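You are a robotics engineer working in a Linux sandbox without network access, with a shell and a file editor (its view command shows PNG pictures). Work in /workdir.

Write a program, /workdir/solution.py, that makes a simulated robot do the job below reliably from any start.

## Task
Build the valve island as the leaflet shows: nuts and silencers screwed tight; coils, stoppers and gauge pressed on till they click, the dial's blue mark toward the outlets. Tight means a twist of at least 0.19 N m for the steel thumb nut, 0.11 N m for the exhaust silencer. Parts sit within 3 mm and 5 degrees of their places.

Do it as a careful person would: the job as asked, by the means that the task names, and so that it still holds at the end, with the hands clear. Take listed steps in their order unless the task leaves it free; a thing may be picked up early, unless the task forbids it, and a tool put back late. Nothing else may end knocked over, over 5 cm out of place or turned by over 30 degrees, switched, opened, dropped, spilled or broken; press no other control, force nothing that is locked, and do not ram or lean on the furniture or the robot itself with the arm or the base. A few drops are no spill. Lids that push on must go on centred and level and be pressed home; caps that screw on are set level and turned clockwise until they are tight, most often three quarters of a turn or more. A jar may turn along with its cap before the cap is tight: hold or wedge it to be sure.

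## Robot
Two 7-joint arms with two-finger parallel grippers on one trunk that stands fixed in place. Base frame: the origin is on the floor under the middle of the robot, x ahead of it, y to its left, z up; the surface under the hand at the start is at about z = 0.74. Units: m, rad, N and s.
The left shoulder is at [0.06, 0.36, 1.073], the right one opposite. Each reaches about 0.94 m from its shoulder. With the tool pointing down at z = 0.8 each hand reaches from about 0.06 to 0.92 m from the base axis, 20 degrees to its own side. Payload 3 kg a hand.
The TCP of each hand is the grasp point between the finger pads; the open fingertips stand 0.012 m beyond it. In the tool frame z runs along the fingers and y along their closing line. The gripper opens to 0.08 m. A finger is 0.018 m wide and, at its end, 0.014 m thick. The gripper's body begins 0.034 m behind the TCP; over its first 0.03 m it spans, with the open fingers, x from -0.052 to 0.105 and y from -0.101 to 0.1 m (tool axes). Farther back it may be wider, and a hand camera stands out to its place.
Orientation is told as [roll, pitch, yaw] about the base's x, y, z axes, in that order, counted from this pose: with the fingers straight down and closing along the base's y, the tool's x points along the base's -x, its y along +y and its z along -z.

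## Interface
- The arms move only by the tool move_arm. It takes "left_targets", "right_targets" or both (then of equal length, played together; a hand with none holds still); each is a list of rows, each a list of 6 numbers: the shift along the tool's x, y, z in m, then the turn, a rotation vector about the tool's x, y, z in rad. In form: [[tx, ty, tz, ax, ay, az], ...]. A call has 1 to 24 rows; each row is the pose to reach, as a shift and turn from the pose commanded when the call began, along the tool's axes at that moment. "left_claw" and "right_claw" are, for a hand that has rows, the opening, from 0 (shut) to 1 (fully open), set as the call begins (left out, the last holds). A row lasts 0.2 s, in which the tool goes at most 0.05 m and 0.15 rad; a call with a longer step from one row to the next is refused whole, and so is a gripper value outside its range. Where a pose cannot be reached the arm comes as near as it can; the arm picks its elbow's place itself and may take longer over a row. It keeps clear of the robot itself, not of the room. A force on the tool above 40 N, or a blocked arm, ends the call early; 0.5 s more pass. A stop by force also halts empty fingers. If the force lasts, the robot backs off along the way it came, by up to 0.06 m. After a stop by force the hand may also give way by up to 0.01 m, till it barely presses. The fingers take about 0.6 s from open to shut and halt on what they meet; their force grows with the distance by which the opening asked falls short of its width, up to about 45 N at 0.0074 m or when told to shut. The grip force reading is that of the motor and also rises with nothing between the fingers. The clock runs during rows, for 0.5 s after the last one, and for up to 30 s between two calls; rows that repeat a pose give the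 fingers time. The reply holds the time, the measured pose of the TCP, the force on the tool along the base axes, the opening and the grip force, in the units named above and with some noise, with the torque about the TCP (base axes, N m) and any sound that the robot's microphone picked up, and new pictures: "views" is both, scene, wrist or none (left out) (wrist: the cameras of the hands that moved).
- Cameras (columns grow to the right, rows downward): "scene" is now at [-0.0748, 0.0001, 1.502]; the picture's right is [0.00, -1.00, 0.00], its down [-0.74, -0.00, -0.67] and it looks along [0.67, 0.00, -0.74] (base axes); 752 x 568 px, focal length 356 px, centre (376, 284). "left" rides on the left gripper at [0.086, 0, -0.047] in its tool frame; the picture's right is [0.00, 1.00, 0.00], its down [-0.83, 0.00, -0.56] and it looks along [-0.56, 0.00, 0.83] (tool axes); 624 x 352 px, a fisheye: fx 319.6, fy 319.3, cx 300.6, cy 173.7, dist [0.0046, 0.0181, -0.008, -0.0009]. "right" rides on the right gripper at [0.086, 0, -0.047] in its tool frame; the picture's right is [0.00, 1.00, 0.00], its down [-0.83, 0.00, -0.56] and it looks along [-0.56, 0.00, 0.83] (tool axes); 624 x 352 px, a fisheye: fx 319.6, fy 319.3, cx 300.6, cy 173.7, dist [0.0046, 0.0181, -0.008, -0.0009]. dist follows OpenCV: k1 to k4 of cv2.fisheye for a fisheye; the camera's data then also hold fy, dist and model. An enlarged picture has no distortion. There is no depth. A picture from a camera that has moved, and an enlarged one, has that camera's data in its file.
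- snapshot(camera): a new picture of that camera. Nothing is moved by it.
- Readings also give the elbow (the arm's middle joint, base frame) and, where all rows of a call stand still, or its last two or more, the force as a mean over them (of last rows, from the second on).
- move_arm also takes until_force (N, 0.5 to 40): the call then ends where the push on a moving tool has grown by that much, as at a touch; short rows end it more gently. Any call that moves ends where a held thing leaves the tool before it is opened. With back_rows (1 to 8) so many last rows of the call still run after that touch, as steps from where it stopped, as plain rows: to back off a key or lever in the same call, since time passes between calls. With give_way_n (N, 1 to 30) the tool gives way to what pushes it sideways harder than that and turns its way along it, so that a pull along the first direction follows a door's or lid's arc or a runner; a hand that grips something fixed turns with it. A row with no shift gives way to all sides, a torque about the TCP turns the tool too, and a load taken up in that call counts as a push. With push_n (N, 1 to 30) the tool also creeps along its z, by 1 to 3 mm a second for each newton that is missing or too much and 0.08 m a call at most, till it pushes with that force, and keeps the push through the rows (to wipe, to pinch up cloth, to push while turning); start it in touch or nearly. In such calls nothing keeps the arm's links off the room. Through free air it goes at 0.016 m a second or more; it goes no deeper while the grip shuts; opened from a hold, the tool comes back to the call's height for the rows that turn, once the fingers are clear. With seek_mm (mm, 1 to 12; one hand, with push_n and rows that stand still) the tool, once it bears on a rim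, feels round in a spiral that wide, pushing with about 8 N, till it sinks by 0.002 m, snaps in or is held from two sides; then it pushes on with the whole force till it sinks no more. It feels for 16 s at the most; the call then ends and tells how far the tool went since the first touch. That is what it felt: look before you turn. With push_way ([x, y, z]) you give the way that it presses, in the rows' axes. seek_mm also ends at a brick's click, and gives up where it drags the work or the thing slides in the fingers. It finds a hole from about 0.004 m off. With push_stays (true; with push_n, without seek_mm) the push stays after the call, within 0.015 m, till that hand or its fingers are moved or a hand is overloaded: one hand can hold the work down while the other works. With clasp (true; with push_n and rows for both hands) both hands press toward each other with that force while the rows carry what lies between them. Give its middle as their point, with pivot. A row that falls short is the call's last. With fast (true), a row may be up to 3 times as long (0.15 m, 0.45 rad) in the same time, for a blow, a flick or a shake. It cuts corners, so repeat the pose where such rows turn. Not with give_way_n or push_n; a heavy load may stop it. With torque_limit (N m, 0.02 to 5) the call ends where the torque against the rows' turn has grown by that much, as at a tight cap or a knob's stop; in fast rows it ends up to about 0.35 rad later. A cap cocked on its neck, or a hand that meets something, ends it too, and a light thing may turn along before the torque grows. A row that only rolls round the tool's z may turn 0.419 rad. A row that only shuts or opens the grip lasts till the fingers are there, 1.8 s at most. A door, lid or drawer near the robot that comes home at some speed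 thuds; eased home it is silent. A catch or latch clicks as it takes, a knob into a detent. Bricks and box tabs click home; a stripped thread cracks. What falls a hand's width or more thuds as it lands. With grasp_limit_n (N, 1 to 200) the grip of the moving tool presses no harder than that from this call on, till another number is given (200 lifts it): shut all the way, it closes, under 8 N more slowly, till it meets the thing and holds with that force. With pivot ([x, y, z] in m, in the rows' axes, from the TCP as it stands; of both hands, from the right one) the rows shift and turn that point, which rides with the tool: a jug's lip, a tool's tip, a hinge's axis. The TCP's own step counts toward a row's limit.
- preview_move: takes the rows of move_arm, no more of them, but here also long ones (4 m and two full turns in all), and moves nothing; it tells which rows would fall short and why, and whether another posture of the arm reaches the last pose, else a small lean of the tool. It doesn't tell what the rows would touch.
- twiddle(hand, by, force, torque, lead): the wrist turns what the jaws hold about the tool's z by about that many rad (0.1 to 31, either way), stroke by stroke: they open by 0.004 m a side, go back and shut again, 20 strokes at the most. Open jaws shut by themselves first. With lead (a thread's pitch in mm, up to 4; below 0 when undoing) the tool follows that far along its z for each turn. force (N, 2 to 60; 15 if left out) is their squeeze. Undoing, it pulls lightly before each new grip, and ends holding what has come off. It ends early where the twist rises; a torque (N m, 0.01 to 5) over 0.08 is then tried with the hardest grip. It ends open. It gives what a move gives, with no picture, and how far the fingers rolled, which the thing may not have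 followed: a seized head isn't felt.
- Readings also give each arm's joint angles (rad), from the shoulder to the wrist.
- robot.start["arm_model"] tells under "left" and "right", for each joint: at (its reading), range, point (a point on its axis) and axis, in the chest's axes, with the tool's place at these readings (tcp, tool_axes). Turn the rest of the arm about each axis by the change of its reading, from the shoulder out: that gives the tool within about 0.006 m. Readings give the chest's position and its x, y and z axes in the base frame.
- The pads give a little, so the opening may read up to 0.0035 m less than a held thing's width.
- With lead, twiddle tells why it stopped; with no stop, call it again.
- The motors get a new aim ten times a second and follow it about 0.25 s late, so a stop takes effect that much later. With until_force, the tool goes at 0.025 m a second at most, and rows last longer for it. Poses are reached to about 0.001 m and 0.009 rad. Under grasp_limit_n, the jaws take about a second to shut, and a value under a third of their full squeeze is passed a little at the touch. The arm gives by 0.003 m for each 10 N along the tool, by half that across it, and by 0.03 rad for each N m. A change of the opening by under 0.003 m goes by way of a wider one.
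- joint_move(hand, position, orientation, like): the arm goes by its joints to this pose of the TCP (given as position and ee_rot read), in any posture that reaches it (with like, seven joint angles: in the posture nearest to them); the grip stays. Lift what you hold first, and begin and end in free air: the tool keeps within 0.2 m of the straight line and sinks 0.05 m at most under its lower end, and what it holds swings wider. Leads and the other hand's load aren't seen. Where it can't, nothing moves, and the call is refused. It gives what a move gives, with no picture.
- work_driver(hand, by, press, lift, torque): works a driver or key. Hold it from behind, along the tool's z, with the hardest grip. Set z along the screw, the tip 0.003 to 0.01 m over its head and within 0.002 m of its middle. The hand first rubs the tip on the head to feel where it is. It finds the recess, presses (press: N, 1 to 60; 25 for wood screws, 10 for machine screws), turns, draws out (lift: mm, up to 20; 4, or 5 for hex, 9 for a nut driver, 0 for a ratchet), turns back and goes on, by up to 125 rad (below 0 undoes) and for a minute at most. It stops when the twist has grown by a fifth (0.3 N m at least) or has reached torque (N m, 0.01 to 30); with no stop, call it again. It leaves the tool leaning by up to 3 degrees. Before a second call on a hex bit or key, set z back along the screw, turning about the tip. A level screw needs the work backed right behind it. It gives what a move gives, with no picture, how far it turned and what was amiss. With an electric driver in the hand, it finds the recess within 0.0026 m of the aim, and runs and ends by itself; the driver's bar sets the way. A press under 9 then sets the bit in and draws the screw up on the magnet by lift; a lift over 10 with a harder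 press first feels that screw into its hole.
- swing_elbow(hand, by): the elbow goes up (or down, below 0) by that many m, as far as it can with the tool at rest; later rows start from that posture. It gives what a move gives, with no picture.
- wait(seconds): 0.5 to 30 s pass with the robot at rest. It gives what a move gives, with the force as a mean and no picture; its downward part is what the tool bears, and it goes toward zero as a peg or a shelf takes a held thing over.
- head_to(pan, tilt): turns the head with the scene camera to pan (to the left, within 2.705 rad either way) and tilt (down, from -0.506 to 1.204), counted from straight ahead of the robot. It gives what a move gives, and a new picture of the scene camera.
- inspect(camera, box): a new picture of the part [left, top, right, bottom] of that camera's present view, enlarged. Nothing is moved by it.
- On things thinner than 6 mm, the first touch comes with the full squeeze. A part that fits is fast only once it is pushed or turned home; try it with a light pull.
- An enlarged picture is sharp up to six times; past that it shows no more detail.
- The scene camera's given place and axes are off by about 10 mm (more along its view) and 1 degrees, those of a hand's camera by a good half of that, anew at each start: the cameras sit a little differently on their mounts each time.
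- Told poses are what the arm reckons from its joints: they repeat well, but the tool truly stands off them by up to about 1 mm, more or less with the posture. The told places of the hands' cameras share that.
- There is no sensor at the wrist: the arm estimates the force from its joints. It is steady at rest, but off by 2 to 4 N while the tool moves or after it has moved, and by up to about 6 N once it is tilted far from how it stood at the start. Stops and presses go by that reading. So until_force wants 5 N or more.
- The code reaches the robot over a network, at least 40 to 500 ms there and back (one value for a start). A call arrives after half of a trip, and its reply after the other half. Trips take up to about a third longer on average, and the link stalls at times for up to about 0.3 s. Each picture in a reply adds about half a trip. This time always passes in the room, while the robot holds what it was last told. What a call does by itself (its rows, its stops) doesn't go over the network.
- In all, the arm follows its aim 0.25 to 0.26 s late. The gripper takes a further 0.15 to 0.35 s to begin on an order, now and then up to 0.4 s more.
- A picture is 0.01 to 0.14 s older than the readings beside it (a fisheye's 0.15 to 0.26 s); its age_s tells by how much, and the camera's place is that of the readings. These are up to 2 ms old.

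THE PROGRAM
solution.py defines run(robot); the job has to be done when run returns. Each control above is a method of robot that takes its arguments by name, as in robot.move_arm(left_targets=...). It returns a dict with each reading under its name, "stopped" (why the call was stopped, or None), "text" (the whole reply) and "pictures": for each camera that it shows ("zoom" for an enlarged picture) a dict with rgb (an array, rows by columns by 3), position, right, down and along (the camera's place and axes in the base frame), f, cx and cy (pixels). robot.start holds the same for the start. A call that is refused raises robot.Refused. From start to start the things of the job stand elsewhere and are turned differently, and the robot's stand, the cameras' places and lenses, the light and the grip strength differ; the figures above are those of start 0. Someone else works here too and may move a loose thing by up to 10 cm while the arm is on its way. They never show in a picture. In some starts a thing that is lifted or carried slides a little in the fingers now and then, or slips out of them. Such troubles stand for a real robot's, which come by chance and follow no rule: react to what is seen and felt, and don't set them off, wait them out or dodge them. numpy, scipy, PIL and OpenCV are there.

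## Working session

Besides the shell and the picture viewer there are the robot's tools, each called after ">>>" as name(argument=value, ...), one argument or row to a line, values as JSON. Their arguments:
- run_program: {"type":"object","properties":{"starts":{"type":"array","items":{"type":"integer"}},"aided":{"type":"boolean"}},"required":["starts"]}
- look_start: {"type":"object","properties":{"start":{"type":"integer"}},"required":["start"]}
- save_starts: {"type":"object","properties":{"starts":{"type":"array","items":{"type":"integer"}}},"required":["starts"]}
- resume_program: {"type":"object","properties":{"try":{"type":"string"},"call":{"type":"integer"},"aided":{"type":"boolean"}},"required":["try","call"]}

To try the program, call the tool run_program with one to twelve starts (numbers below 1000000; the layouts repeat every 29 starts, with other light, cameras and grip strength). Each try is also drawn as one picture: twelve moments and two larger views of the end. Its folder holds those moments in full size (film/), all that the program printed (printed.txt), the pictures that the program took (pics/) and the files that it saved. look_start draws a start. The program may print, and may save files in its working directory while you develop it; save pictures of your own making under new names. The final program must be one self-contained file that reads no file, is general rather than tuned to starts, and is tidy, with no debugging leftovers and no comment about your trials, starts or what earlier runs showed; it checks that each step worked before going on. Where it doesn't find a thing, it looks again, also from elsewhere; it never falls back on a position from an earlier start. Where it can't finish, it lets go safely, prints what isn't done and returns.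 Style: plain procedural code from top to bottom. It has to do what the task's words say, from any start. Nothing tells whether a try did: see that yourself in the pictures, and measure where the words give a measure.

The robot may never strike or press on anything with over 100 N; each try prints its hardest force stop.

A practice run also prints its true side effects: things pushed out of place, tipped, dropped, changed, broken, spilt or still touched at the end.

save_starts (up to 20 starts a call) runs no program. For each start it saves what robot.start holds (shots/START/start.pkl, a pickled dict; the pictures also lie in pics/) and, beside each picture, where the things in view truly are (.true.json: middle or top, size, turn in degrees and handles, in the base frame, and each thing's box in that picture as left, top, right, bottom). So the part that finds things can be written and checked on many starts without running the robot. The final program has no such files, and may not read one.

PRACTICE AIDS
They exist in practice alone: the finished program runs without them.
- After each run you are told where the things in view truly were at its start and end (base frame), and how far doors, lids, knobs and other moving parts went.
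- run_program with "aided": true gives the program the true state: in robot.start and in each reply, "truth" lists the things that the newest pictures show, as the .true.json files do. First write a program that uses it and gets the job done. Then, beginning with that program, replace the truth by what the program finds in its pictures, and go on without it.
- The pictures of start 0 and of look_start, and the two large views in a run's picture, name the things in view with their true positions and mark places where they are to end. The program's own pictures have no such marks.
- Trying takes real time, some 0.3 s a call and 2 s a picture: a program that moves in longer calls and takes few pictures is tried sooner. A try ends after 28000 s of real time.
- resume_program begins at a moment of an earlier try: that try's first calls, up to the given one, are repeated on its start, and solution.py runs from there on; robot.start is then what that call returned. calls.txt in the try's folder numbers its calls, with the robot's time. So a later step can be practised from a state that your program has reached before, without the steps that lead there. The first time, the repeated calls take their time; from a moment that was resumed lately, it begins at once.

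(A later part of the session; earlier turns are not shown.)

```bash
cd /workdir; cat src/e_look.py src/f_plan.py
```

```text
# ---------------------------------------------------------------- looking about

def nearest_hand(point):
    return min(HANDS, key=lambda hand: length((point - shoulder(hand))[:2]))


def viewpoints(hand, target, distances, leans, nods=(0,)):
    """Reachable, clear tool poses whose camera sees the target, with their joints and costs."""
    yaw, lean, distance, nod = grid(circle(24), leans, distances, nods)
    poses = turn(z=yaw) @ turn(y=lean) @ DOWN
    eye = poses @ S.lens[hand].pose @ twist(S.mount[hand]) @ turn(x=nod)
    poses[:, :3, 3] = target - eye[:, :3, 3] - distance[:, None] * eye[:, :3, 2]
    chart()
    poses = poses[clearance(shift(z=-0.02) @ poses, hand_points(0.08, 0)) >= MARGINS[-1]]
    joints, cost = postures(hand, poses)
    good = cost < 2
    if not good.any():
        raise Trouble(f"the {hand} hand finds no place to look from")
    return poses[good], joints[good], cost[good]


def look_down_on(hand, target, distance, radius, next_joints=None):
    """A picture of the target by a hand's camera, from as steep above as is handy."""
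    poses, joints, cost = viewpoints(hand, target, (distance, 1.3 * distance), (0, 0.3, 0.6, 0.85))
    eyes = poses @ S.lens[hand].pose
    detour = length(joints - (S.joints[hand] if next_joints is None else next_joints))
    best = np.argmin(cost + 6 * eyes[:, 2, 2] + 6 * length(eyes[:, :3, 3] - target) + 0.3 * detour)
    travel(hand, poses[best], joints[best], opening=0.06)
    return photograph(hand, target, radius)


def calibration_views(hand):
    """Pictures of the manifold from places that differ as much as the arm allows."""
    target = moved(S.manifold.pose, np.array([[0, -20 * MM, 0]]))[0]
    poses, joints, cost = viewpoints(hand, target, (0.22, 0.28, 0.38), (-0.2, 0, 0.3, 0.6), (-0.15, 0.15))
    distance = length((poses @ S.lens[hand].pose)[:, :3, 3] - target)
    traits = np.c_[0.7 * poses[:, :3, 0], poses[:, :3, 2], 7 * distance]
    chosen = [int(np.argmin(cost + 4 * distance + length(poses[:, :3, 2] + UP) + poses[:, 0, 0]))]
    while len(chosen) < 5:
        novelty = length(traits[:, None] - traits[chosen]).min(1)
        chosen.append(int(np.argmax(novelty - 0.3 * cost - distance)))
    views = []
    for k in sorted(chosen, key=lambda k: -joints[k, 6]):
        travel(hand, poses[k], joints[k])
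        views.append(photograph(hand, target, 0.135))
    return views


def wide_view():
    """The whole bench as the head camera sees it, with the hands out of the way."""
    for hand in HANDS:
        park(hand)
    return photograph("scene", [0.68, 0.03, TABLE], 0.66)


def head_views():
    """The bench in three enlarged pictures of the head camera."""
    for hand in HANDS:
        park(hand)
    x, y = bench_middle()
    return [photograph("scene", [x, y + aside, TABLE], 0.31) for aside in (0.38, 0.01, -0.36)]


def follow_manifold():
    for part in fitted():
        part.pose = S.manifold.pose @ part.seat


def survey_bench():
    """Find the furniture of the bench and the manifold, and learn how the three cameras sit."""
    wide = wide_view()
    S.leaflet.pose = S.manifold.pose = S.mats[0].pose = S.mats[1].pose = None
    balance([wide])
    if not (find_bench(wide) and find_manifold([wide])):
        raise Trouble("the head camera does not show the mats, the leaflet and the manifold")
    for hand in sorted(HANDS, key=lambda hand: hand == nearest_hand(S.manifold.pose[:3, 3])):
        if calibrate(calibration_views(hand)) < 0.6:
            raise Trouble(f"the {hand} camera's pictures of the manifold do not agree")
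    views = [wide_view()] + head_views()
    if calibrate(views[::2]) < 0.5:
        raise Trouble("the head camera does not show the manifold where the hands saw it")
    S.leaflet.pose = S.mats[0].pose = S.mats[1].pose = None
    find_bench(views[0])
    balance(views)
    for thing in S.mats + [S.leaflet]:
        refine(thing, views, 5 * LEVEL, (6, 4, 2))
    survey(views[1:])
    sweep(tuple(MAIN_PAINT))


def survey_again():
    """Forget where the loose things were, and find them anew."""
    views = head_views()
    for part in loose():
        part.pose = None
    if not place_manifold(views[1], 6):
        if not find_manifold(views):
            raise Trouble("the head camera does not show the manifold")
        place_manifold(views[1], 6)
    for mat in S.mats:
        maps = [clues(view, [mat]) for view in views]
        crowd = mat.pose @ twist(S.random.normal(size=(300, 6)) * 40 * LEVEL * MM_DEG * [1, 1, 1, 1, 1, 0.3])
        find = climb(mat.kind, crowd, 8 * LEVEL, views, maps)
        if find.share > share_of(mat, views, maps) + 0.1:
            mat.pose = find.pose
            refine(mat, views, 5 * LEVEL, (6, 4, 2))
    survey(views)


def sweep(kinds, most_missing=0):
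    """Search the bench with the hands' cameras for as long as too many parts of these kinds are missing."""
    for x, y in zip(*grid([0.12, -0.14], [0.42, 0.14, -0.14, -0.42])):
        if sum(part.pose is None and part.kind in kinds for part in loose()) > most_missing:
            target = np.r_[bench_middle() + [x, y], TABLE]
            survey([look_down_on(nearest_hand(target), target, 0.36, 0.2)])


def place_manifold(view, doubt=3):
    """Fit the manifold, which is known to within the doubt (mm), to a view. Tells whether it is there."""
    before, close = S.manifold.pose, view.camera in HANDS
    for reaches in ((doubt + 1, 2), (1.2, 1)):
        found = refine(S.manifold, [view], (doubt, doubt, 1 * close, 0.1 * close, 0.1 * close, doubt / 3), reaches)
        follow_manifold()
    log("manifold", view.camera, round(found, 2), untwist(inverse(before) @ S.manifold.pose) / MM_DEG)  # DEV
    if found < 0.5:
        S.manifold.pose = before
    S.manifold.pose = frame(S.manifold.pose[:3, 3]) @ turn(z=heading(S.manifold.pose))
    follow_manifold()
    return found >= 0.5


def locate(part, views):
    """Find a loose part anew, near where it was, in close views. Tells whether it is there."""
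    before, spot, part.pose = part.pose, middle_of(part), None
    maps = [clues(view) for view in views]
    finds = guesses(part.kind, spot, views, maps, ground())
    log("locate", part.kind, spot, " ".join(f"{tilt(f.pose) / DEG:.0f}:{f.share:.2f}/{f.edges:.2f}/{f.worth:.2f}" for f in finds[:4]))  # DEV
    if not finds:
        return False
    part.pose, play = finds[0].pose, finds[0].play / 3
    refine(part, views, (2, 2, 2, play, play, 4), (1.5, 1, 0.8))
    edges = refine(Thing(part.kind, part.pose), views[-1:], np.zeros(6), (1,), without=[part])
    if not convincing(share_of(part, views[-1:], maps[-1:]), edges):
        part.pose = None
        return False
    change = inverse(part.pose) @ before
    spin = np.arctan2(change[1, 0] - change[0, 1], change[0, 0] + change[1, 1])
    if part.kind != "valve":
        part.pose = part.pose @ turn(z=np.pi * round(spin / np.pi) if part.kind == "bar" else spin)
    if part.kind == "gauge":
        part.pose = part.pose @ turn(z=mark_angle(part, views) or 0)
    return True


def shows(view, part):
    """Whether a view has the part whole, and its middle not hidden."""
    eye, middle = eye_pose(view)[:3, 3], middle_of(part)
    distance = length(middle - eye)
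    return (sees(view, middle, min(shape(part.kind).radius, 0.025) * view.f / distance)
            and cast(bodies_in(view, [part]), eye, unit(middle - eye)[None])[0][0] > distance)


def review(view, skipped):
    """Check the other loose parts that a close view shows, and look there for those that are missing."""
    maps = [clues(view, loose())]
    for part in loose():
        if part is not skipped and part.pose is not None and shows(view, part):
            trial = Thing(part.kind, part.pose)
            edges = refine(trial, [view], 3 * LEVEL, (3, 1.5), without=[part])
            share = share_of(trial, [view], maps)
            if edges > 0.55 and convincing(share, edges) or not locate(part, [view]) and share > 0:
                part.pose = trial.pose
    survey([view])
# ---------------------------------------------------------------- planning grips

# Per part (mm): the stretch of its height that the pads take, its width between the fingers for each turn of
# the hand about it, how far over its seat it first meets something, and where it comes to rest by itself.
PARTS = {
    "valve": SimpleNamespace(stretch=(8, 30), widths=(56, 24) * 2, entry=8.5, rest=0),
    "bar": SimpleNamespace(stretch=(0, 8), widths=(18,) * 2, entry=20, rest=0),
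    "nut": SimpleNamespace(stretch=(13, 25), widths=(25,) * 24, entry=12, rest=7.5),
    "silencer": SimpleNamespace(stretch=(22, 38), widths=(20.6,) * 24, entry=9, rest=4),
    "coil": SimpleNamespace(stretch=(6, 24), widths=(24,) * 24, entry=16, rest=0),
    "stopper": SimpleNamespace(stretch=(11, 25), widths=(14.8,) * 24, entry=10, rest=0),
    "gauge": SimpleNamespace(stretch=(19, 35), widths=(40,) * 24, entry=10, rest=0),
}
VALVE_STEM = SimpleNamespace(stretch=(31, 45), widths=(9,) * 24)
STANDOFF, WIDE, NARROW = 45 * MM, 10 * MM, 6 * MM


def grips(part, pitches, by_stem=False):
    """Tool poses in a part's frame, as (turns about the part, forms of grip), with their widths and costs."""
    data = VALVE_STEM if by_stem else PARTS[part.kind]
    low, high = np.array(data.stretch) * MM
    asides = (0,) if not any(pitches) else (-11, -9.5, -8, -4, 0, 4, 8, 9.5, 11)
    pitch, height, aside = grid(np.multiply(pitches, DEG), np.arange(low - 8 * MM, high + 10 * MM, 2.2 * MM),
                                np.multiply(asides, MM))
    forms = shift(aside, 0, height) @ turn(y=pitch) @ DOWN
    axis = moved(inverse(forms), np.outer(np.linspace(low, high, 21), UP))
    between = (abs(axis[..., 0]) < 8.5 * MM) & (abs(axis[..., 2] - 1.7 * MM) < 9 * MM)
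    cover = between.mean(1) * max(1, (high - low) / 0.018)
    off_middle = abs((axis[..., 0] * between).sum(1)) / np.maximum(between.sum(1), 1)
    shallow = moved(inverse(forms), shape(part.kind).hull)[..., 2].min(1) > -0.03
    keep = shallow & (cover > (0.45 if any(pitches) else 0.25))
    forms, cost = forms[keep], (2 * (1 - np.minimum(cover, 1)) + off_middle / 0.008)[keep]
    if part.kind == "bar":
        forms = (shift(x=np.array([0, -0.04, 0.04]))[:, None] @ forms).reshape(-1, 4, 4)
        cost = np.add.outer([0, 1.5, 1.5], cost).ravel()
    yaws = circle(len(data.widths))
    if len(yaws) > 4:
        yaws = yaws + np.arctan2(part.pose[2, 1], part.pose[2, 0])
    poses = shift(y=STEM * MM * by_stem) @ turn(z=yaws)[:, None] @ forms
    widths, cost = np.broadcast_arrays(np.multiply(data.widths, MM)[:, None], cost)
    return poses, widths, cost


def room_cost(poses, widths, slack):
    """Cost of the hand's closeness to the charted things; infinite where it would touch."""
    margin = np.zeros(widths.shape)
    for width in np.unique(widths):
        mine = (widths == width) & (poses[..., 2, 2] < -0.4)
        margin[mine] = clearance(shift(z=-1.2 * MM) @ poses[mine], hand_points(width + slack, width))
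    return np.where(margin > 0, 2 / np.maximum(margin, 1), np.inf)


def backed_off(poses):
    return poses @ shift(z=-STANDOFF)


def hovering(poses):
    return shift(z=0.06) @ poses


def reach_cost(hand, poses, cost, offset, most=300):
    """Adds, for the cheapest poses, the cost of reaching them and of leaving them both ways.

    Also gives the joints for the offset, which is backed_off or hovering.
    """
    cost = np.where(length(poses[..., :3, 3] - 0.207 * poses[..., :3, 2] - shoulder(hand)) < 0.81, cost, np.inf)
    cost = cost + 4 * np.maximum(-poses[..., 1, 3] * np.sign(shoulder(hand)[1]), 0)
    total, joints = np.full(cost.shape, np.inf), np.zeros(cost.shape + (7,))
    best = np.argsort(cost, axis=None)[:min(most, np.isfinite(cost).sum())]
    if len(best):
        index = np.unravel_index(best, cost.shape)
        found, effort = postures(hand, poses[index])
        for leaving in sorted((backed_off, hovering), key=lambda way: way is offset):
            joints[index], reached = solve_from(hand, leaving(poses[index]), found)
            effort = np.where(reached & arm_is_clear(hand, joints[index]), effort, np.inf)
        total[index] = cost[index] + effort
    return total, joints


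def taking_cost(part, poses, widths, cost):
    """For each hand, the costs and joints of taking a part by these grips."""
    tools = part.pose @ poses
    chart(without=[part])
    cost = cost + room_cost(tools, widths, WIDE) + 3 * abs(tools[..., 2, 1]) + 0.1 * S.random.random(cost.shape)
    costs = {}
    for hand in HANDS:
        total, joints = reach_cost(hand, tools, cost, backed_off, 600)
        costs[hand] = total + 0.05 * length(joints - S.joints[hand]), joints
    return costs


def plan_fitting(part, seat):
    """A hand and a grip that suit both where the part is and its seat, or None."""
    if seat is None or tilt(part.pose) > 40 * DEG:
        return None
    for pitches in [(0,)] if part.kind in SCREWS + ("bar",) else [(0,), (-20, -10, 10, 20)]:
        poses, widths, cost = grips(part, pitches)
        taking = taking_cost(part, poses, widths, cost)
        tools = S.manifold.pose @ seat @ poses
        room = room_cost(tools, widths, NARROW) + 6 * abs(1 + tools[..., 2, 2]) ** 0.5
        plans = []
        for hand in HANDS:
            first, first_joints = taking[hand]
            second, second_joints = reach_cost(hand, tools, room + np.where(np.isinf(first).all(0), np.inf, 0), hovering)
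            turned = np.broadcast_to(np.arange(len(poses))[:, None], first.shape)
            if part.kind not in ("valve", "gauge"):
                turned = np.broadcast_to(np.argmin(second, 0), first.shape)
            total = first + np.take_along_axis(second, turned, 0)
            i, form = np.unravel_index(np.argmin(total), total.shape)
            j = turned[i, form]
            plans.append(SimpleNamespace(
                hand=hand, grip=poses[i, form], width=widths[i, form], joints=first_joints[i, form], spot=None,
                seat=seat @ poses[j, form] @ inverse(poses[i, form]), end_joints=second_joints[j, form],
                cost=total[i, form]))
        best = min(plans, key=lambda plan: plan.cost)
        if np.isfinite(best.cost):
            return best
    return None


def free_spots(part, radius, hand):
    """Places with flat ground for this radius, and costs for crowding and for distance from a hand's shoulder."""
    chart(without=[part])
    spots = np.c_[bench_middle() + S.random.uniform([-0.27, -0.45], [0.12, 0.45], (20000, 2)), np.zeros(20000)]
    spots[:, 2] = S.heights[map_cell(spots)]

    def rises(radii):
        distance, angle = grid(radii, circle(20))
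        ring = np.c_[distance * np.cos(angle), distance * np.sin(angle), 0 * angle]
        return S.heights[map_cell(spots[:, None] + ring)] - spots[:, 2:]

    spots = spots[(abs(rises(radius * np.array([0.3, 0.6, 1]))) < 0.02 * MM).all(1) & (spots[:, 2] < TABLE + 0.03)]
    crowding = 12 * (rises(radius + np.array([0.008, 0.02, 0.035, 0.05, 0.08])) > 9 * MM).mean(1)
    distance = length((spots - shoulder(hand))[:, :2])
    return spots, crowding + 20 * np.maximum(abs(distance - 0.53) - 0.1, 0)


def plan_spot(part, seat, hand, poses, widths, cost):
    """A free spot where a hand can set the part down, upright if it can, from one of these grips; or None."""
    next_hand = nearest_hand((S.manifold.pose if seat is None else S.manifold.pose @ seat)[:3, 3])
    model, count = shape(part.kind), 8000
    stands = {"valve": 0.036, "bar": 0.12, "coil": 0.017, "nut": 0.015}.get(part.kind, 0.011)
    for leans, radius in (((0,), stands), ((-90, 90), model.radius + 0.008), ((180,), model.radius + 0.008)):
        spots, spot_cost = free_spots(part, radius, next_hand)
        if not len(spots):
            continue
        weights = np.exp(-spot_cost / 2) * np.where(spots[:, 2] > TABLE + MM, 4, 1)
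        where = S.random.choice(len(spots), count, p=weights / weights.sum())
        which = S.random.integers(0, len(poses), count)
        level_fingers = turn(z=np.arctan2(poses[which, 0, 1], poses[which, 1, 1]))
        targets = turn(z=S.random.uniform(0, 2 * np.pi, count)) @ turn(y=S.random.choice(leans, count) * DEG)
        targets = targets @ level_fingers @ shift(*-model.middle)
        targets = frame(spots[where] - np.outer(moved(targets, model.hull)[..., 2].min(1), UP)) @ targets
        tools = targets @ poses[which]
        head_outward = (targets[:, :3, 2] * unit((spots[where] - shoulder(next_hand)) * [1, 1, 0])).sum(1)
        total = cost[which] + spot_cost[where] + head_outward + 1.5 * (1 + tools[:, 2, 2]) + 0.3 * (spots[where, 2] > TABLE + MM)
        above_table = moved(tools, hand_points(0.03, 0.03)[::4])[..., 2].min(1) > TABLE + 1.5 * MM
        hopeful = np.argsort(np.where(above_table, total, np.inf))[:min(2500, above_table.sum())]
        total = total[hopeful] + room_cost(tools[hopeful], widths[which[hopeful]], WIDE)
        total, joints = reach_cost(hand, tools[hopeful], total, hovering, 400)
        if np.isfinite(total).any():
            best = np.argmin(total)
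            k = hopeful[best]
            return SimpleNamespace(hand=hand, index=which[k], grip=poses[which[k]], width=widths[which[k]],
                                   spot=targets[k], end_joints=joints[best], cost=10 + total[best] + abs(leans[0]) / 9)
    return None


def plan_staging(part, seat):
    """A way to move a part to a better place, or to turn it toward upright, or None."""
    lean = 5 * round(tilt(part.pose) / DEG / 5)
    pitches = np.arange(-180, 180, 5)
    pitches = pitches[abs(abs(pitches) - lean) <= (15 if part.kind == "bar" else 60)]
    plans = []
    for by_stem in (False, True)[:1 + (part.kind == "valve")]:
        poses, widths, cost = grips(part, pitches, by_stem)
        if lean > 40:
            level = abs((part.pose @ poses[:, 0])[:, 2, 1]) < 0.3
            poses, widths, cost = poses[level], widths[level], cost[level]
        else:
            coarse = np.argsort(cost[0] + 4 * S.random.random(poses.shape[1]))[:300]
            poses, widths, cost = poses[:, coarse], widths[:, coarse], cost[:, coarse]
        for hand, (total, joints) in taking_cost(part, poses, widths, cost + 2 * by_stem).items():
            able = np.isfinite(total)
            if able.any() and (plan := plan_spot(part, seat, hand, poses[able], widths[able], total[able])):
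                plan.joints = joints[able][plan.index]
                plans.append(plan)
    return min(plans, key=lambda plan: plan.cost, default=None)


def plan_move(part, seat):
    """A plan to fit a part in the seat or, if that cannot be done or there is no seat, to move it."""
    plan = plan_fitting(part, seat) or plan_staging(part, seat)
    if plan is None:
        raise Trouble(f"no hand finds room to take the {part.kind}")
    return plan


def shut_in(part):
    """Whether the island, once built up to this part's turn, would leave no room to take it."""
    last = max(k for k, (kind, _) in enumerate(SEATS) if kind == part.kind)
    things = S.things
    S.things = things + [Thing(kind, shift(z=5 * MM) @ S.manifold.pose @ seat) for kind, seat in SEATS[:last]]
    plan = plan_fitting(part, SEATS[last][1]) or plan_staging(part, None)
    S.things = things
    return plan is None
```

```bash
cd /workdir; cat src/g_act.py src/h_job.py
```

```text
# ---------------------------------------------------------------- handling

PITCH = 1.25 * MM
TIGHT = {"nut": 0.25, "silencer": 0.17}


def approach(part, plan, seat):
    """Look at a part from close by, plan with what is seen, and bring the hand before it. Gives the plan."""
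    views = []
    for _ in range(5):
        if not views or views[-1].camera != plan.hand:
            views = [look_down_on(plan.hand, middle_of(part), 0.2, 0.11 + 0.02 * (part.kind == "bar"), plan.joints)]
        else:
            travel(plan.hand, backed_off(part.pose @ plan.grip), plan.joints, plan.width + WIDE)
            views = [views[0], photograph(plan.hand, middle_of(part), min(shape(part.kind).radius + 0.025, 0.08))]
        before, spot = part.pose, middle_of(part)
        if not locate(part, views):
            S.mirages.append((spot, part.kind))
            raise Trouble(f"the {part.kind} is not where it was seen before")
        change = untwist(inverse(before @ plan.grip) @ part.pose @ plan.grip)
        log("change", change / MM_DEG)  # DEV
        if len(views) == 1:
            review(views[0], part)
        elif length(change[:3]) < 3 * MM and length(change[3:]) < 6 * DEG:
            return plan
        plan = plan_move(part, seat)
    raise Trouble(f"the pictures of the {part.kind} do not agree")


def close_on(hand, part, grip, width):
    """Move the open hand onto a part and shut it."""
    goal = part.pose @ grip
    glide(hand, goal @ shift(z=-0.028))
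    if touch(hand, goal, 10):
        raise Trouble(f"the {hand} hand met something on its way to the {part.kind}")
    set_fingers(hand, 0, force=200)
    log("shut", part.kind, S.width[hand])  # DEV
    if not -4 * MM < S.width[hand] - width < 5 * MM:
        raise Trouble(f"the fingers shut to {S.width[hand] / MM:.0f} mm on the {part.kind}")


def grasp(part, plan):
    """Take hold of a part; the pads centre and square it."""
    hand = plan.hand
    close_on(hand, part, plan.grip, plan.width)
    slip = untwist(inverse(S.tool[hand]) @ part.pose @ plan.grip) * [1, 0, 1, 0, 1, 0]
    S.held[hand] = SimpleNamespace(part=part, pose=twist(slip) @ inverse(plan.grip), width=S.width[hand])


def lift(hand):
    """Raise the held part till it would clear anything that stands on the table."""
    part = S.held[hand].part
    lowest = moved(part.pose, shape(part.kind).hull)[:, 2].min()
    glide(hand, shift(z=max(TABLE + 0.06 - lowest, 0.03)) @ S.aim[hand], speed=0.015)


def check_hold(hand, view):
    """See how the part sits in the fingers. Tells whether the view shows that."""
    held, tool = S.held[hand], S.tool[hand]
    part = held.part
    if S.width[hand] < held.width - 4 * MM:
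        raise Trouble(f"the {part.kind} has left the fingers")
    maps = [clues(view, [part])]
    found = refine(part, [view], (0.7, 0.4, 0.4, 0.1, 0.4, 0.1), (1.5, 1), axes=tool)
    crowd = tool @ twist(S.random.normal(size=(3000, 6)) * [4, 0, 5, 0, 12, 0] * MM_DEG) @ held.pose
    guess = climb(part.kind, crowd, np.zeros(6), [view], maps, rounds=1).pose
    for start in (part.pose, guess):
        slid = Thing(part.kind, start)
        better = refine(slid, [view], (3, 0.3, 3, 0.1, 8, 0.1), (3, 2, 1), axes=tool, without=[part])
        log("  slid?", round(found, 2), round(better, 2), untwist(inverse(tool) @ slid.pose @ inverse(held.pose)) / MM_DEG)  # DEV
        if better > found + 0.12:
            part.pose, found = slid.pose, better
    if part.kind == "gauge":
        part.pose = part.pose @ turn(z=mark_angle(part, [view]) or 0)
    log("hold", round(found, 2), round(share_of(part, [view], maps), 2), untwist(inverse(tool) @ part.pose @ inverse(held.pose)) / MM_DEG)  # DEV
    held.pose = inverse(tool) @ part.pose
    return found > 0.3 or share_of(part, [view], maps) > 0.3


def carry_over(hand, target, joints):
    """Bring the held part over a target pose, and take a picture of both."""
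    travel(hand, hovering(target @ inverse(S.held[hand].pose)), joints)
    return photograph(hand, target[:3, 3] + 0.035 * UP, 0.085)


def check_room(hand, target):
    """Make sure that the hand, as it now holds the part, has room where it is to put it."""
    held = S.held[hand]
    chart(without=[held.part])
    if not clearance((target @ inverse(held.pose))[None], hand_points(S.width[hand] + NARROW / 2, S.width[hand]))[0]:
        raise Trouble(f"as the {held.part.kind} sits in the fingers, the hand has no room to put it down")


def let_go(hand, slack):
    """Open the fingers a little and draw the hand back."""
    S.held[hand] = None
    set_fingers(hand, S.width[hand] + slack + MM, rows=3)
    if follow(hand, backed_off(S.aim[hand])[None], 0.02)["stopped"]:
        raise Trouble(f"the {hand} hand was stopped as it drew back")


def set_down(hand, plan):
    """Stand or lay the held part on the planned spot."""
    held = S.held[hand]
    check_hold(hand, carry_over(hand, plan.spot, plan.end_joints))
    check_room(hand, plan.spot)
    goal = plan.spot @ inverse(held.pose)
    glide(hand, shift(z=10 * MM) @ goal, speed=0.02)
    if not touch(hand, shift(z=-10 * MM) @ goal, 5):
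        raise Trouble(f"the {held.part.kind} met no ground where it was to be set down")
    let_go(hand, WIDE)


def off_seat(part, seat):
    """How far a part is from its seat: sideways, upward, in tilt and in the turn that matters for it."""
    off = inverse(S.manifold.pose @ seat) @ part.pose
    spin = {"valve": heading(off), "gauge": heading(off), "bar": wrapped(2 * heading(off)) / 2}.get(part.kind, 0)
    return SimpleNamespace(aside=length(off[:2, 3]), height=off[2, 3], tilt=tilt(off), spin=abs(spin))


def in_seat(part, seat, play):
    """Whether a part stands straight in its seat, no more than this play above where it comes to rest."""
    off = off_seat(part, seat)
    return off.aside < 2 * MM and off.height < PARTS[part.kind].rest * MM + play and max(off.tilt, off.spin) < 4 * DEG


def line_up(hand, plan):
    """Bring the held part just over its seat."""
    held = S.held[hand]
    lift(hand)
    view = carry_over(hand, S.manifold.pose @ plan.seat, plan.end_joints)
    if not place_manifold(view):
        raise Trouble("the manifold is not where it was seen before")
    if not check_hold(hand, view):
        raise Trouble(f"the picture does not show how the {held.part.kind} sits in the fingers")
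    check_room(hand, S.manifold.pose @ plan.seat)
    if held.part.kind in SCREWS and tilt(held.pose @ DOWN) > 4 * DEG:
        raise Trouble(f"the {held.part.kind} sits askew in the fingers")
    for over, speed in ((14, 0.02), (4, 0.005)):
        height = (PARTS[held.part.kind].entry + over) * MM
        glide(hand, S.manifold.pose @ plan.seat @ shift(z=height) @ inverse(held.pose), speed)


def push_home(hand, seat):
    """Press the held part down into the seat under it, a clip till it clicks. Tells whether it went home."""
    part = S.held[hand].part
    rest = PARTS[part.kind].rest * MM
    S.heard.clear()

    def gap():
        log("  at", untwist(inverse(S.manifold.pose @ seat) @ part.pose) / MM_DEG, S.heard)  # DEV
        return off_seat(part, seat).height - rest

    touch(hand, shift(z=-gap() - 5 * MM) @ S.aim[hand], 6)
    if gap() > MM:
        touch(hand, shift(z=-gap() - 6 * MM) @ S.aim[hand], 10)
    if gap() > 1.5 * MM:
        play(hand, np.tile(S.aim[hand], (2, 1, 1)), push_n=12, push_way=(-S.aim[hand][2, :3]).tolist(), seek_mm=4)
    if gap() < 3 * MM and part.kind in CLIPS:
        touch(hand, shift(z=-8 * MM) @ S.aim[hand], 8 if S.heard else 15)
    return gap() < (3.2 if part.kind in SCREWS else 1.5) * MM


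def check_seated(hand, part, seat):
    """Look at a part that was let go in its seat, and count it as fitted if it is there. Gives its height."""
    part.seat, part.pose = None, S.manifold.pose @ seat @ shift(z=off_seat(part, seat).height)
    view = photograph(hand, middle_of(part), 0.08)
    before = S.manifold.pose
    place_manifold(view)
    part.pose = S.manifold.pose @ inverse(before) @ part.pose
    edges = refine(part, [view], (0.7, 0.7, 3, 0.5, 0.5, 1), (3, 2, 1))
    share = share_of(part, [view], [clues(view, [part])])
    if part.kind == "gauge":
        part.pose = part.pose @ turn(z=mark_angle(part, [view]) or 0)
    log("seated", part.kind, round(share, 2), round(edges, 2), untwist(inverse(S.manifold.pose @ seat) @ part.pose) / MM_DEG)  # DEV
    if edges + max(share, 0) / 2 < 0.45 or not in_seat(part, seat, 1.5 * MM):
        raise Trouble(f"the picture does not show the {part.kind} in its seat")
    height = off_seat(part, seat).height
    part.seat = seat @ shift(z=height * (part.kind in SCREWS))
    follow_manifold()
    return height


def roll_range(hand, part, centre):
    """How far the hand, with open fingers, can roll back and on about a screw."""
    chart(without=[part])
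    rolls = np.arange(-48, 49) * 0.1
    wrist = S.joints[hand][6] + rolls * wrist_sense(hand)
    low, high = joint_room(hand)
    margin = clearance(shift(z=-MM) @ centre @ turn(z=rolls), hand_points(S.width[hand] + NARROW + MM, S.width[hand]))
    blocked = rolls[(margin < 2) | (wrist < low[6] + 0.2) | (wrist > high[6] - 0.2) | (abs(rolls) > 4.75)]
    return blocked[blocked < 0].max() + 0.1, blocked[blocked > 0].min() - 0.1


def wrist_sense(hand):
    """1 if the last joint counts as the tool rolls about its z, else -1."""
    return np.sign(S.arm_model[hand].axis[6] @ S.arm_model[hand].tool_axes[2])


def roll(hand, centre, start, end, step, **options):
    """Roll the tool about its axis. Gives the angle that it has reached and whether the twist stopped it."""
    end = np.clip(end, start - 19 * step, start + 19 * step)
    angles = np.linspace(start, end, int(abs(end - start) / step) + 2)
    waiting, wrist = [start] * (2 if "opening" in options else 0), S.joints[hand][6]
    stop = play(hand, centre @ turn(z=np.r_[waiting, angles]), **options)["stopped"] or ""
    if stop and "torque" not in stop:
        raise Trouble(f"the {hand} hand was stopped in a turn ({stop})")
    roughly = start + (S.joints[hand][6] - wrist) * wrist_sense(hand)
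    return roughly + heading(inverse(centre @ turn(z=roughly)) @ S.aim[hand]), bool(stop)


def turn_screw(hand, part, seat, angle, torque=None):
    """Turn a gripped screw clockwise in strokes, by the angle or till it is tight. Tells whether it is tight."""
    centre, width, now = S.aim[hand], S.width[hand], 0.0
    first, last = roll_range(hand, part, shift(z=-off_seat(part, seat).height) @ centre)
    log("rolls", first, last)  # DEV
    if last - first < 0.5:
        raise Trouble(f"the hand has no room to turn the {part.kind}")
    seated, proofs = False, 0
    set_fingers(hand, 0, force=15)
    while angle > 0 and proofs < 2:
        if last - now < 0.35:
            now, _ = roll(hand, centre, now, first, 0.41, opening=width + NARROW + MM)
            set_fingers(hand, 0, force=200 if seated else 15)
        end = min(last, now + (0.6 if seated else angle))
        sunk = shift(z=0 if seated else PITCH * (end - now) / (2 * np.pi))
        reached, stopped = roll(hand, centre @ sunk, now, end, 0.04 if seated else 0.41,
                                torque_limit=torque if seated else 0.1)
        log("stroke", round(now, 2), round(reached, 2), stopped, seated, round(S.tool[hand][2, 3] / MM, 1), round(S.width[hand] / MM, 1))  # DEV
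        centre = centre @ sunk
        angle, now = angle - max(reached - now, 0.2), reached
        if stopped and torque is None:
            break
        if stopped:
            proofs, seated = proofs + seated, True
            set_fingers(hand, width + NARROW + MM, rows=3)
            set_fingers(hand, 0, force=200)
    return proofs == 2
# ---------------------------------------------------------------- the job

def begin(robot):
    """Set up the state from the start readings."""
    start = robot.start
    vars(S).clear()
    S.robot, S.chest, S.random = robot, np.array(start["chest position"]), np.random.default_rng(0)
    S.arm_model = {hand: SimpleNamespace(**{key: np.array(value) for key, value in start["arm_model"][hand].items()})
                   for hand in HANDS}
    for model in S.arm_model.values():
        model.axis, model.tool_axes = unit(model.axis), Rotation.from_matrix(model.tool_axes).as_matrix()
    S.tool, S.joints, S.width, S.held, S.heard, S.mirages = {}, {}, {}, dict.fromkeys(HANDS), [], []
    note(start)
    S.aim = dict(S.tool)
    S.lens, S.mount, S.white = {}, {}, {}
    for camera, picture in start["pictures"].items():
        view = as_view(camera, picture)
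        pose = inverse(S.tool[camera]) @ view.told if camera in HANDS else view.told
        S.lens[camera] = SimpleNamespace(pose=pose, f=view.f, centre=view.centre,
                                         size=np.array(view.rgb.shape[1::-1]))
        S.mount[camera] = np.zeros(6)
    S.manifold, S.leaflet, S.mats = Thing("manifold"), Thing("leaflet"), [Thing("left mat"), Thing("right mat")]
    S.parts = [Thing(kind) for kind, _ in SEATS]
    S.things = [S.manifold, S.leaflet] + S.mats + S.parts
    chart()


def choose(kind, seat):
    """The part to take next for a seat, and a plan: one that lies on the manifold, the easiest, or one in the way."""
    if all(part.pose is None for part in loose(kind)):
        survey(head_views())
        sweep([kind], len(loose(kind)) - 1)
    parts = [part for part in loose(kind) if part.pose is not None]
    if not parts:
        raise Trouble(f"no picture shows a loose {kind}")
    parts = [part for part in parts if on_manifold(part)] or parts
    for planner in (plan_fitting, plan_staging):
        options = [(part, plan) for part in parts if (plan := planner(part, seat))]
        if options:
            return min(options, key=lambda option: option[1].cost)
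    gaps = {other: length(middle_of(other) - middle_of(parts[0])) for other in loose() if other.pose is not None}
    for other in sorted(gaps, key=gaps.get):
        if other.kind != kind and gaps[other] < 0.13 and (plan := plan_staging(other, None)):
            return other, plan
    raise Trouble(f"no hand finds room to take a {kind}")


def take(part, plan, seat):
    """Grasp a part; if it cannot go straight to the seat, put it on a free spot. Gives the plan as carried out."""
    plan = approach(part, plan, seat)
    log("plan", part.kind, plan.hand, "stage" if plan.spot is not None else "fit", round(plan.cost, 2), middle_of(part), untwist(DOWN @ plan.grip) / MM_DEG)  # DEV
    grasp(part, plan)
    if plan.spot is not None:
        lift(plan.hand)
        set_down(plan.hand, plan)
    return plan


def make_way():
    """Move the parts that the growing island would shut in while there is still room."""
    for part in loose():
        near = part.pose is not None and length(middle_of(part) - middle_of(S.manifold)) < 0.25
        if near and shut_in(part) and (plan := plan_staging(part, None)):
            take(part, plan, None)


def install(kind, seat):
    """Bring a part to its seat, by way of free spots if need be."""
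    for _ in range(6):
        part, plan = choose(kind, seat)
        plan = take(part, plan, seat if part.kind == kind else None)
        if plan.spot is None:
            break
    else:
        raise Trouble(f"no {kind} can be taken so that it fits")
    for attempt in range(3):
        if attempt or not in_seat(part, seat, 4 * MM):
            line_up(plan.hand, plan)
        if push_home(plan.hand, seat):
            break
    else:
        raise Trouble(f"the {kind} does not go into its seat")
    S.held[plan.hand] = None
    if kind in SCREWS:
        turn_screw(plan.hand, part, seat, 3 * np.pi)
        part.pose = shift(z=-1.5 * PITCH) @ part.pose
    let_go(plan.hand, NARROW)
    check_seated(plan.hand, part, seat)
    return part


def screw_down(part, seat, gap):
    """Turn a screw that stands in its seat till only the gap is left under it, or with no gap till it is tight."""
    for _ in range(5):
        poses, widths, cost = grips(part, (0,))
        chart(without=[part])
        room = room_cost(S.manifold.pose @ seat @ poses, widths, NARROW)
        cost = cost + room + 4 * np.isinf(room).mean(0) + sum(np.isinf(np.roll(room, k, 0)) for k in range(-4, 5)) / 4
        options = {hand: reach_cost(hand, part.pose @ poses, cost, backed_off) for hand in HANDS}
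        totals = {hand: total + 0.1 * length(joints - S.joints[hand]) for hand, (total, joints) in options.items()}
        hand = min(HANDS, key=lambda hand: totals[hand].min())
        best = np.unravel_index(np.argmin(totals[hand]), cost.shape)
        if np.isinf(totals[hand][best]):
            raise Trouble(f"no hand finds room to turn the {part.kind}")
        travel(hand, backed_off(part.pose @ poses[best]), options[hand][1][best], widths[best] + NARROW)
        height = check_seated(hand, part, seat)
        if gap and height < gap + 0.3 * MM:
            return
        close_on(hand, part, poses[best], widths[best])
        if gap:
            tight = turn_screw(hand, part, seat, 2 * np.pi * (height - gap) / PITCH)
        else:
            tight = turn_screw(hand, part, seat, 2 * np.pi * (height / PITCH + 3), TIGHT[part.kind])
        part.pose = S.manifold.pose @ seat @ shift(z=gap)
        let_go(hand, NARROW)
        if check_seated(hand, part, seat) < (gap + 0.3 * MM if gap else 1.5 * MM) and (tight or gap):
            return
    raise Trouble(f"the {part.kind} does not come tight")


def fit(kind, seat, gap):
    """One step of the job."""
    part = occupant(seat) or install(kind, seat)
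    if kind in SCREWS:
        screw_down(part, seat, gap)


def free_hands():
    """Put down what a hand still holds, and draw both hands back."""
    for hand in HANDS:
        held = S.held[hand]
        if held and S.width[hand] > held.width - 4 * MM:
            lift(hand)
            plan = plan_spot(held.part, None, hand, inverse(held.pose)[None], np.array([held.width]), np.zeros(1))
            if plan is None:
                raise Trouble(f"there is no spot to put down the {held.part.kind}")
            set_down(hand, plan)
        elif S.tool[hand][2, 3] < TABLE + 0.11:
            let_go(hand, NARROW)
        S.held[hand] = None
    for hand in HANDS:
        park(hand)


def persist(step, *arguments):
    """Do a step; after a trouble free the hands, look at the bench again and try anew. Tells whether it worked."""
    for attempt in range(8):
        try:
            if attempt and step is not free_hands:
                free_hands()
                if step is not survey_bench:
                    survey_again()
            step(*arguments)
            return True
        except (Trouble, S.robot.Refused) as trouble:
            print(f"Trouble: {trouble}.")
            log("TROUBLE", trouble)  # DEV
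    return False


def steps():
    """The leaflet's steps. One nut alone would tip the bar, so the first stops short till the second is tight."""
    nuts = [seat for kind, seat in SEATS if kind == "nut"]
    nut_steps = [("nut", nuts[0], 0.4 * MM), ("nut", nuts[1], 0), ("nut", nuts[0], 0), ("nut", nuts[1], 0)]
    others = [(kind, seat, 0) for kind, seat in SEATS if kind != "nut"]
    return others[:5] + nut_steps + others[5:]


def run(robot):
    begin(robot)
    left = steps()
    if persist(survey_bench):
        persist(make_way)
        while left and persist(fit, *left[0]):
            left.pop(0)
    persist(free_hands)
    print("Not done: " + ", ".join(kind for kind, _, _ in left) if left else "The valve island is built.")
```

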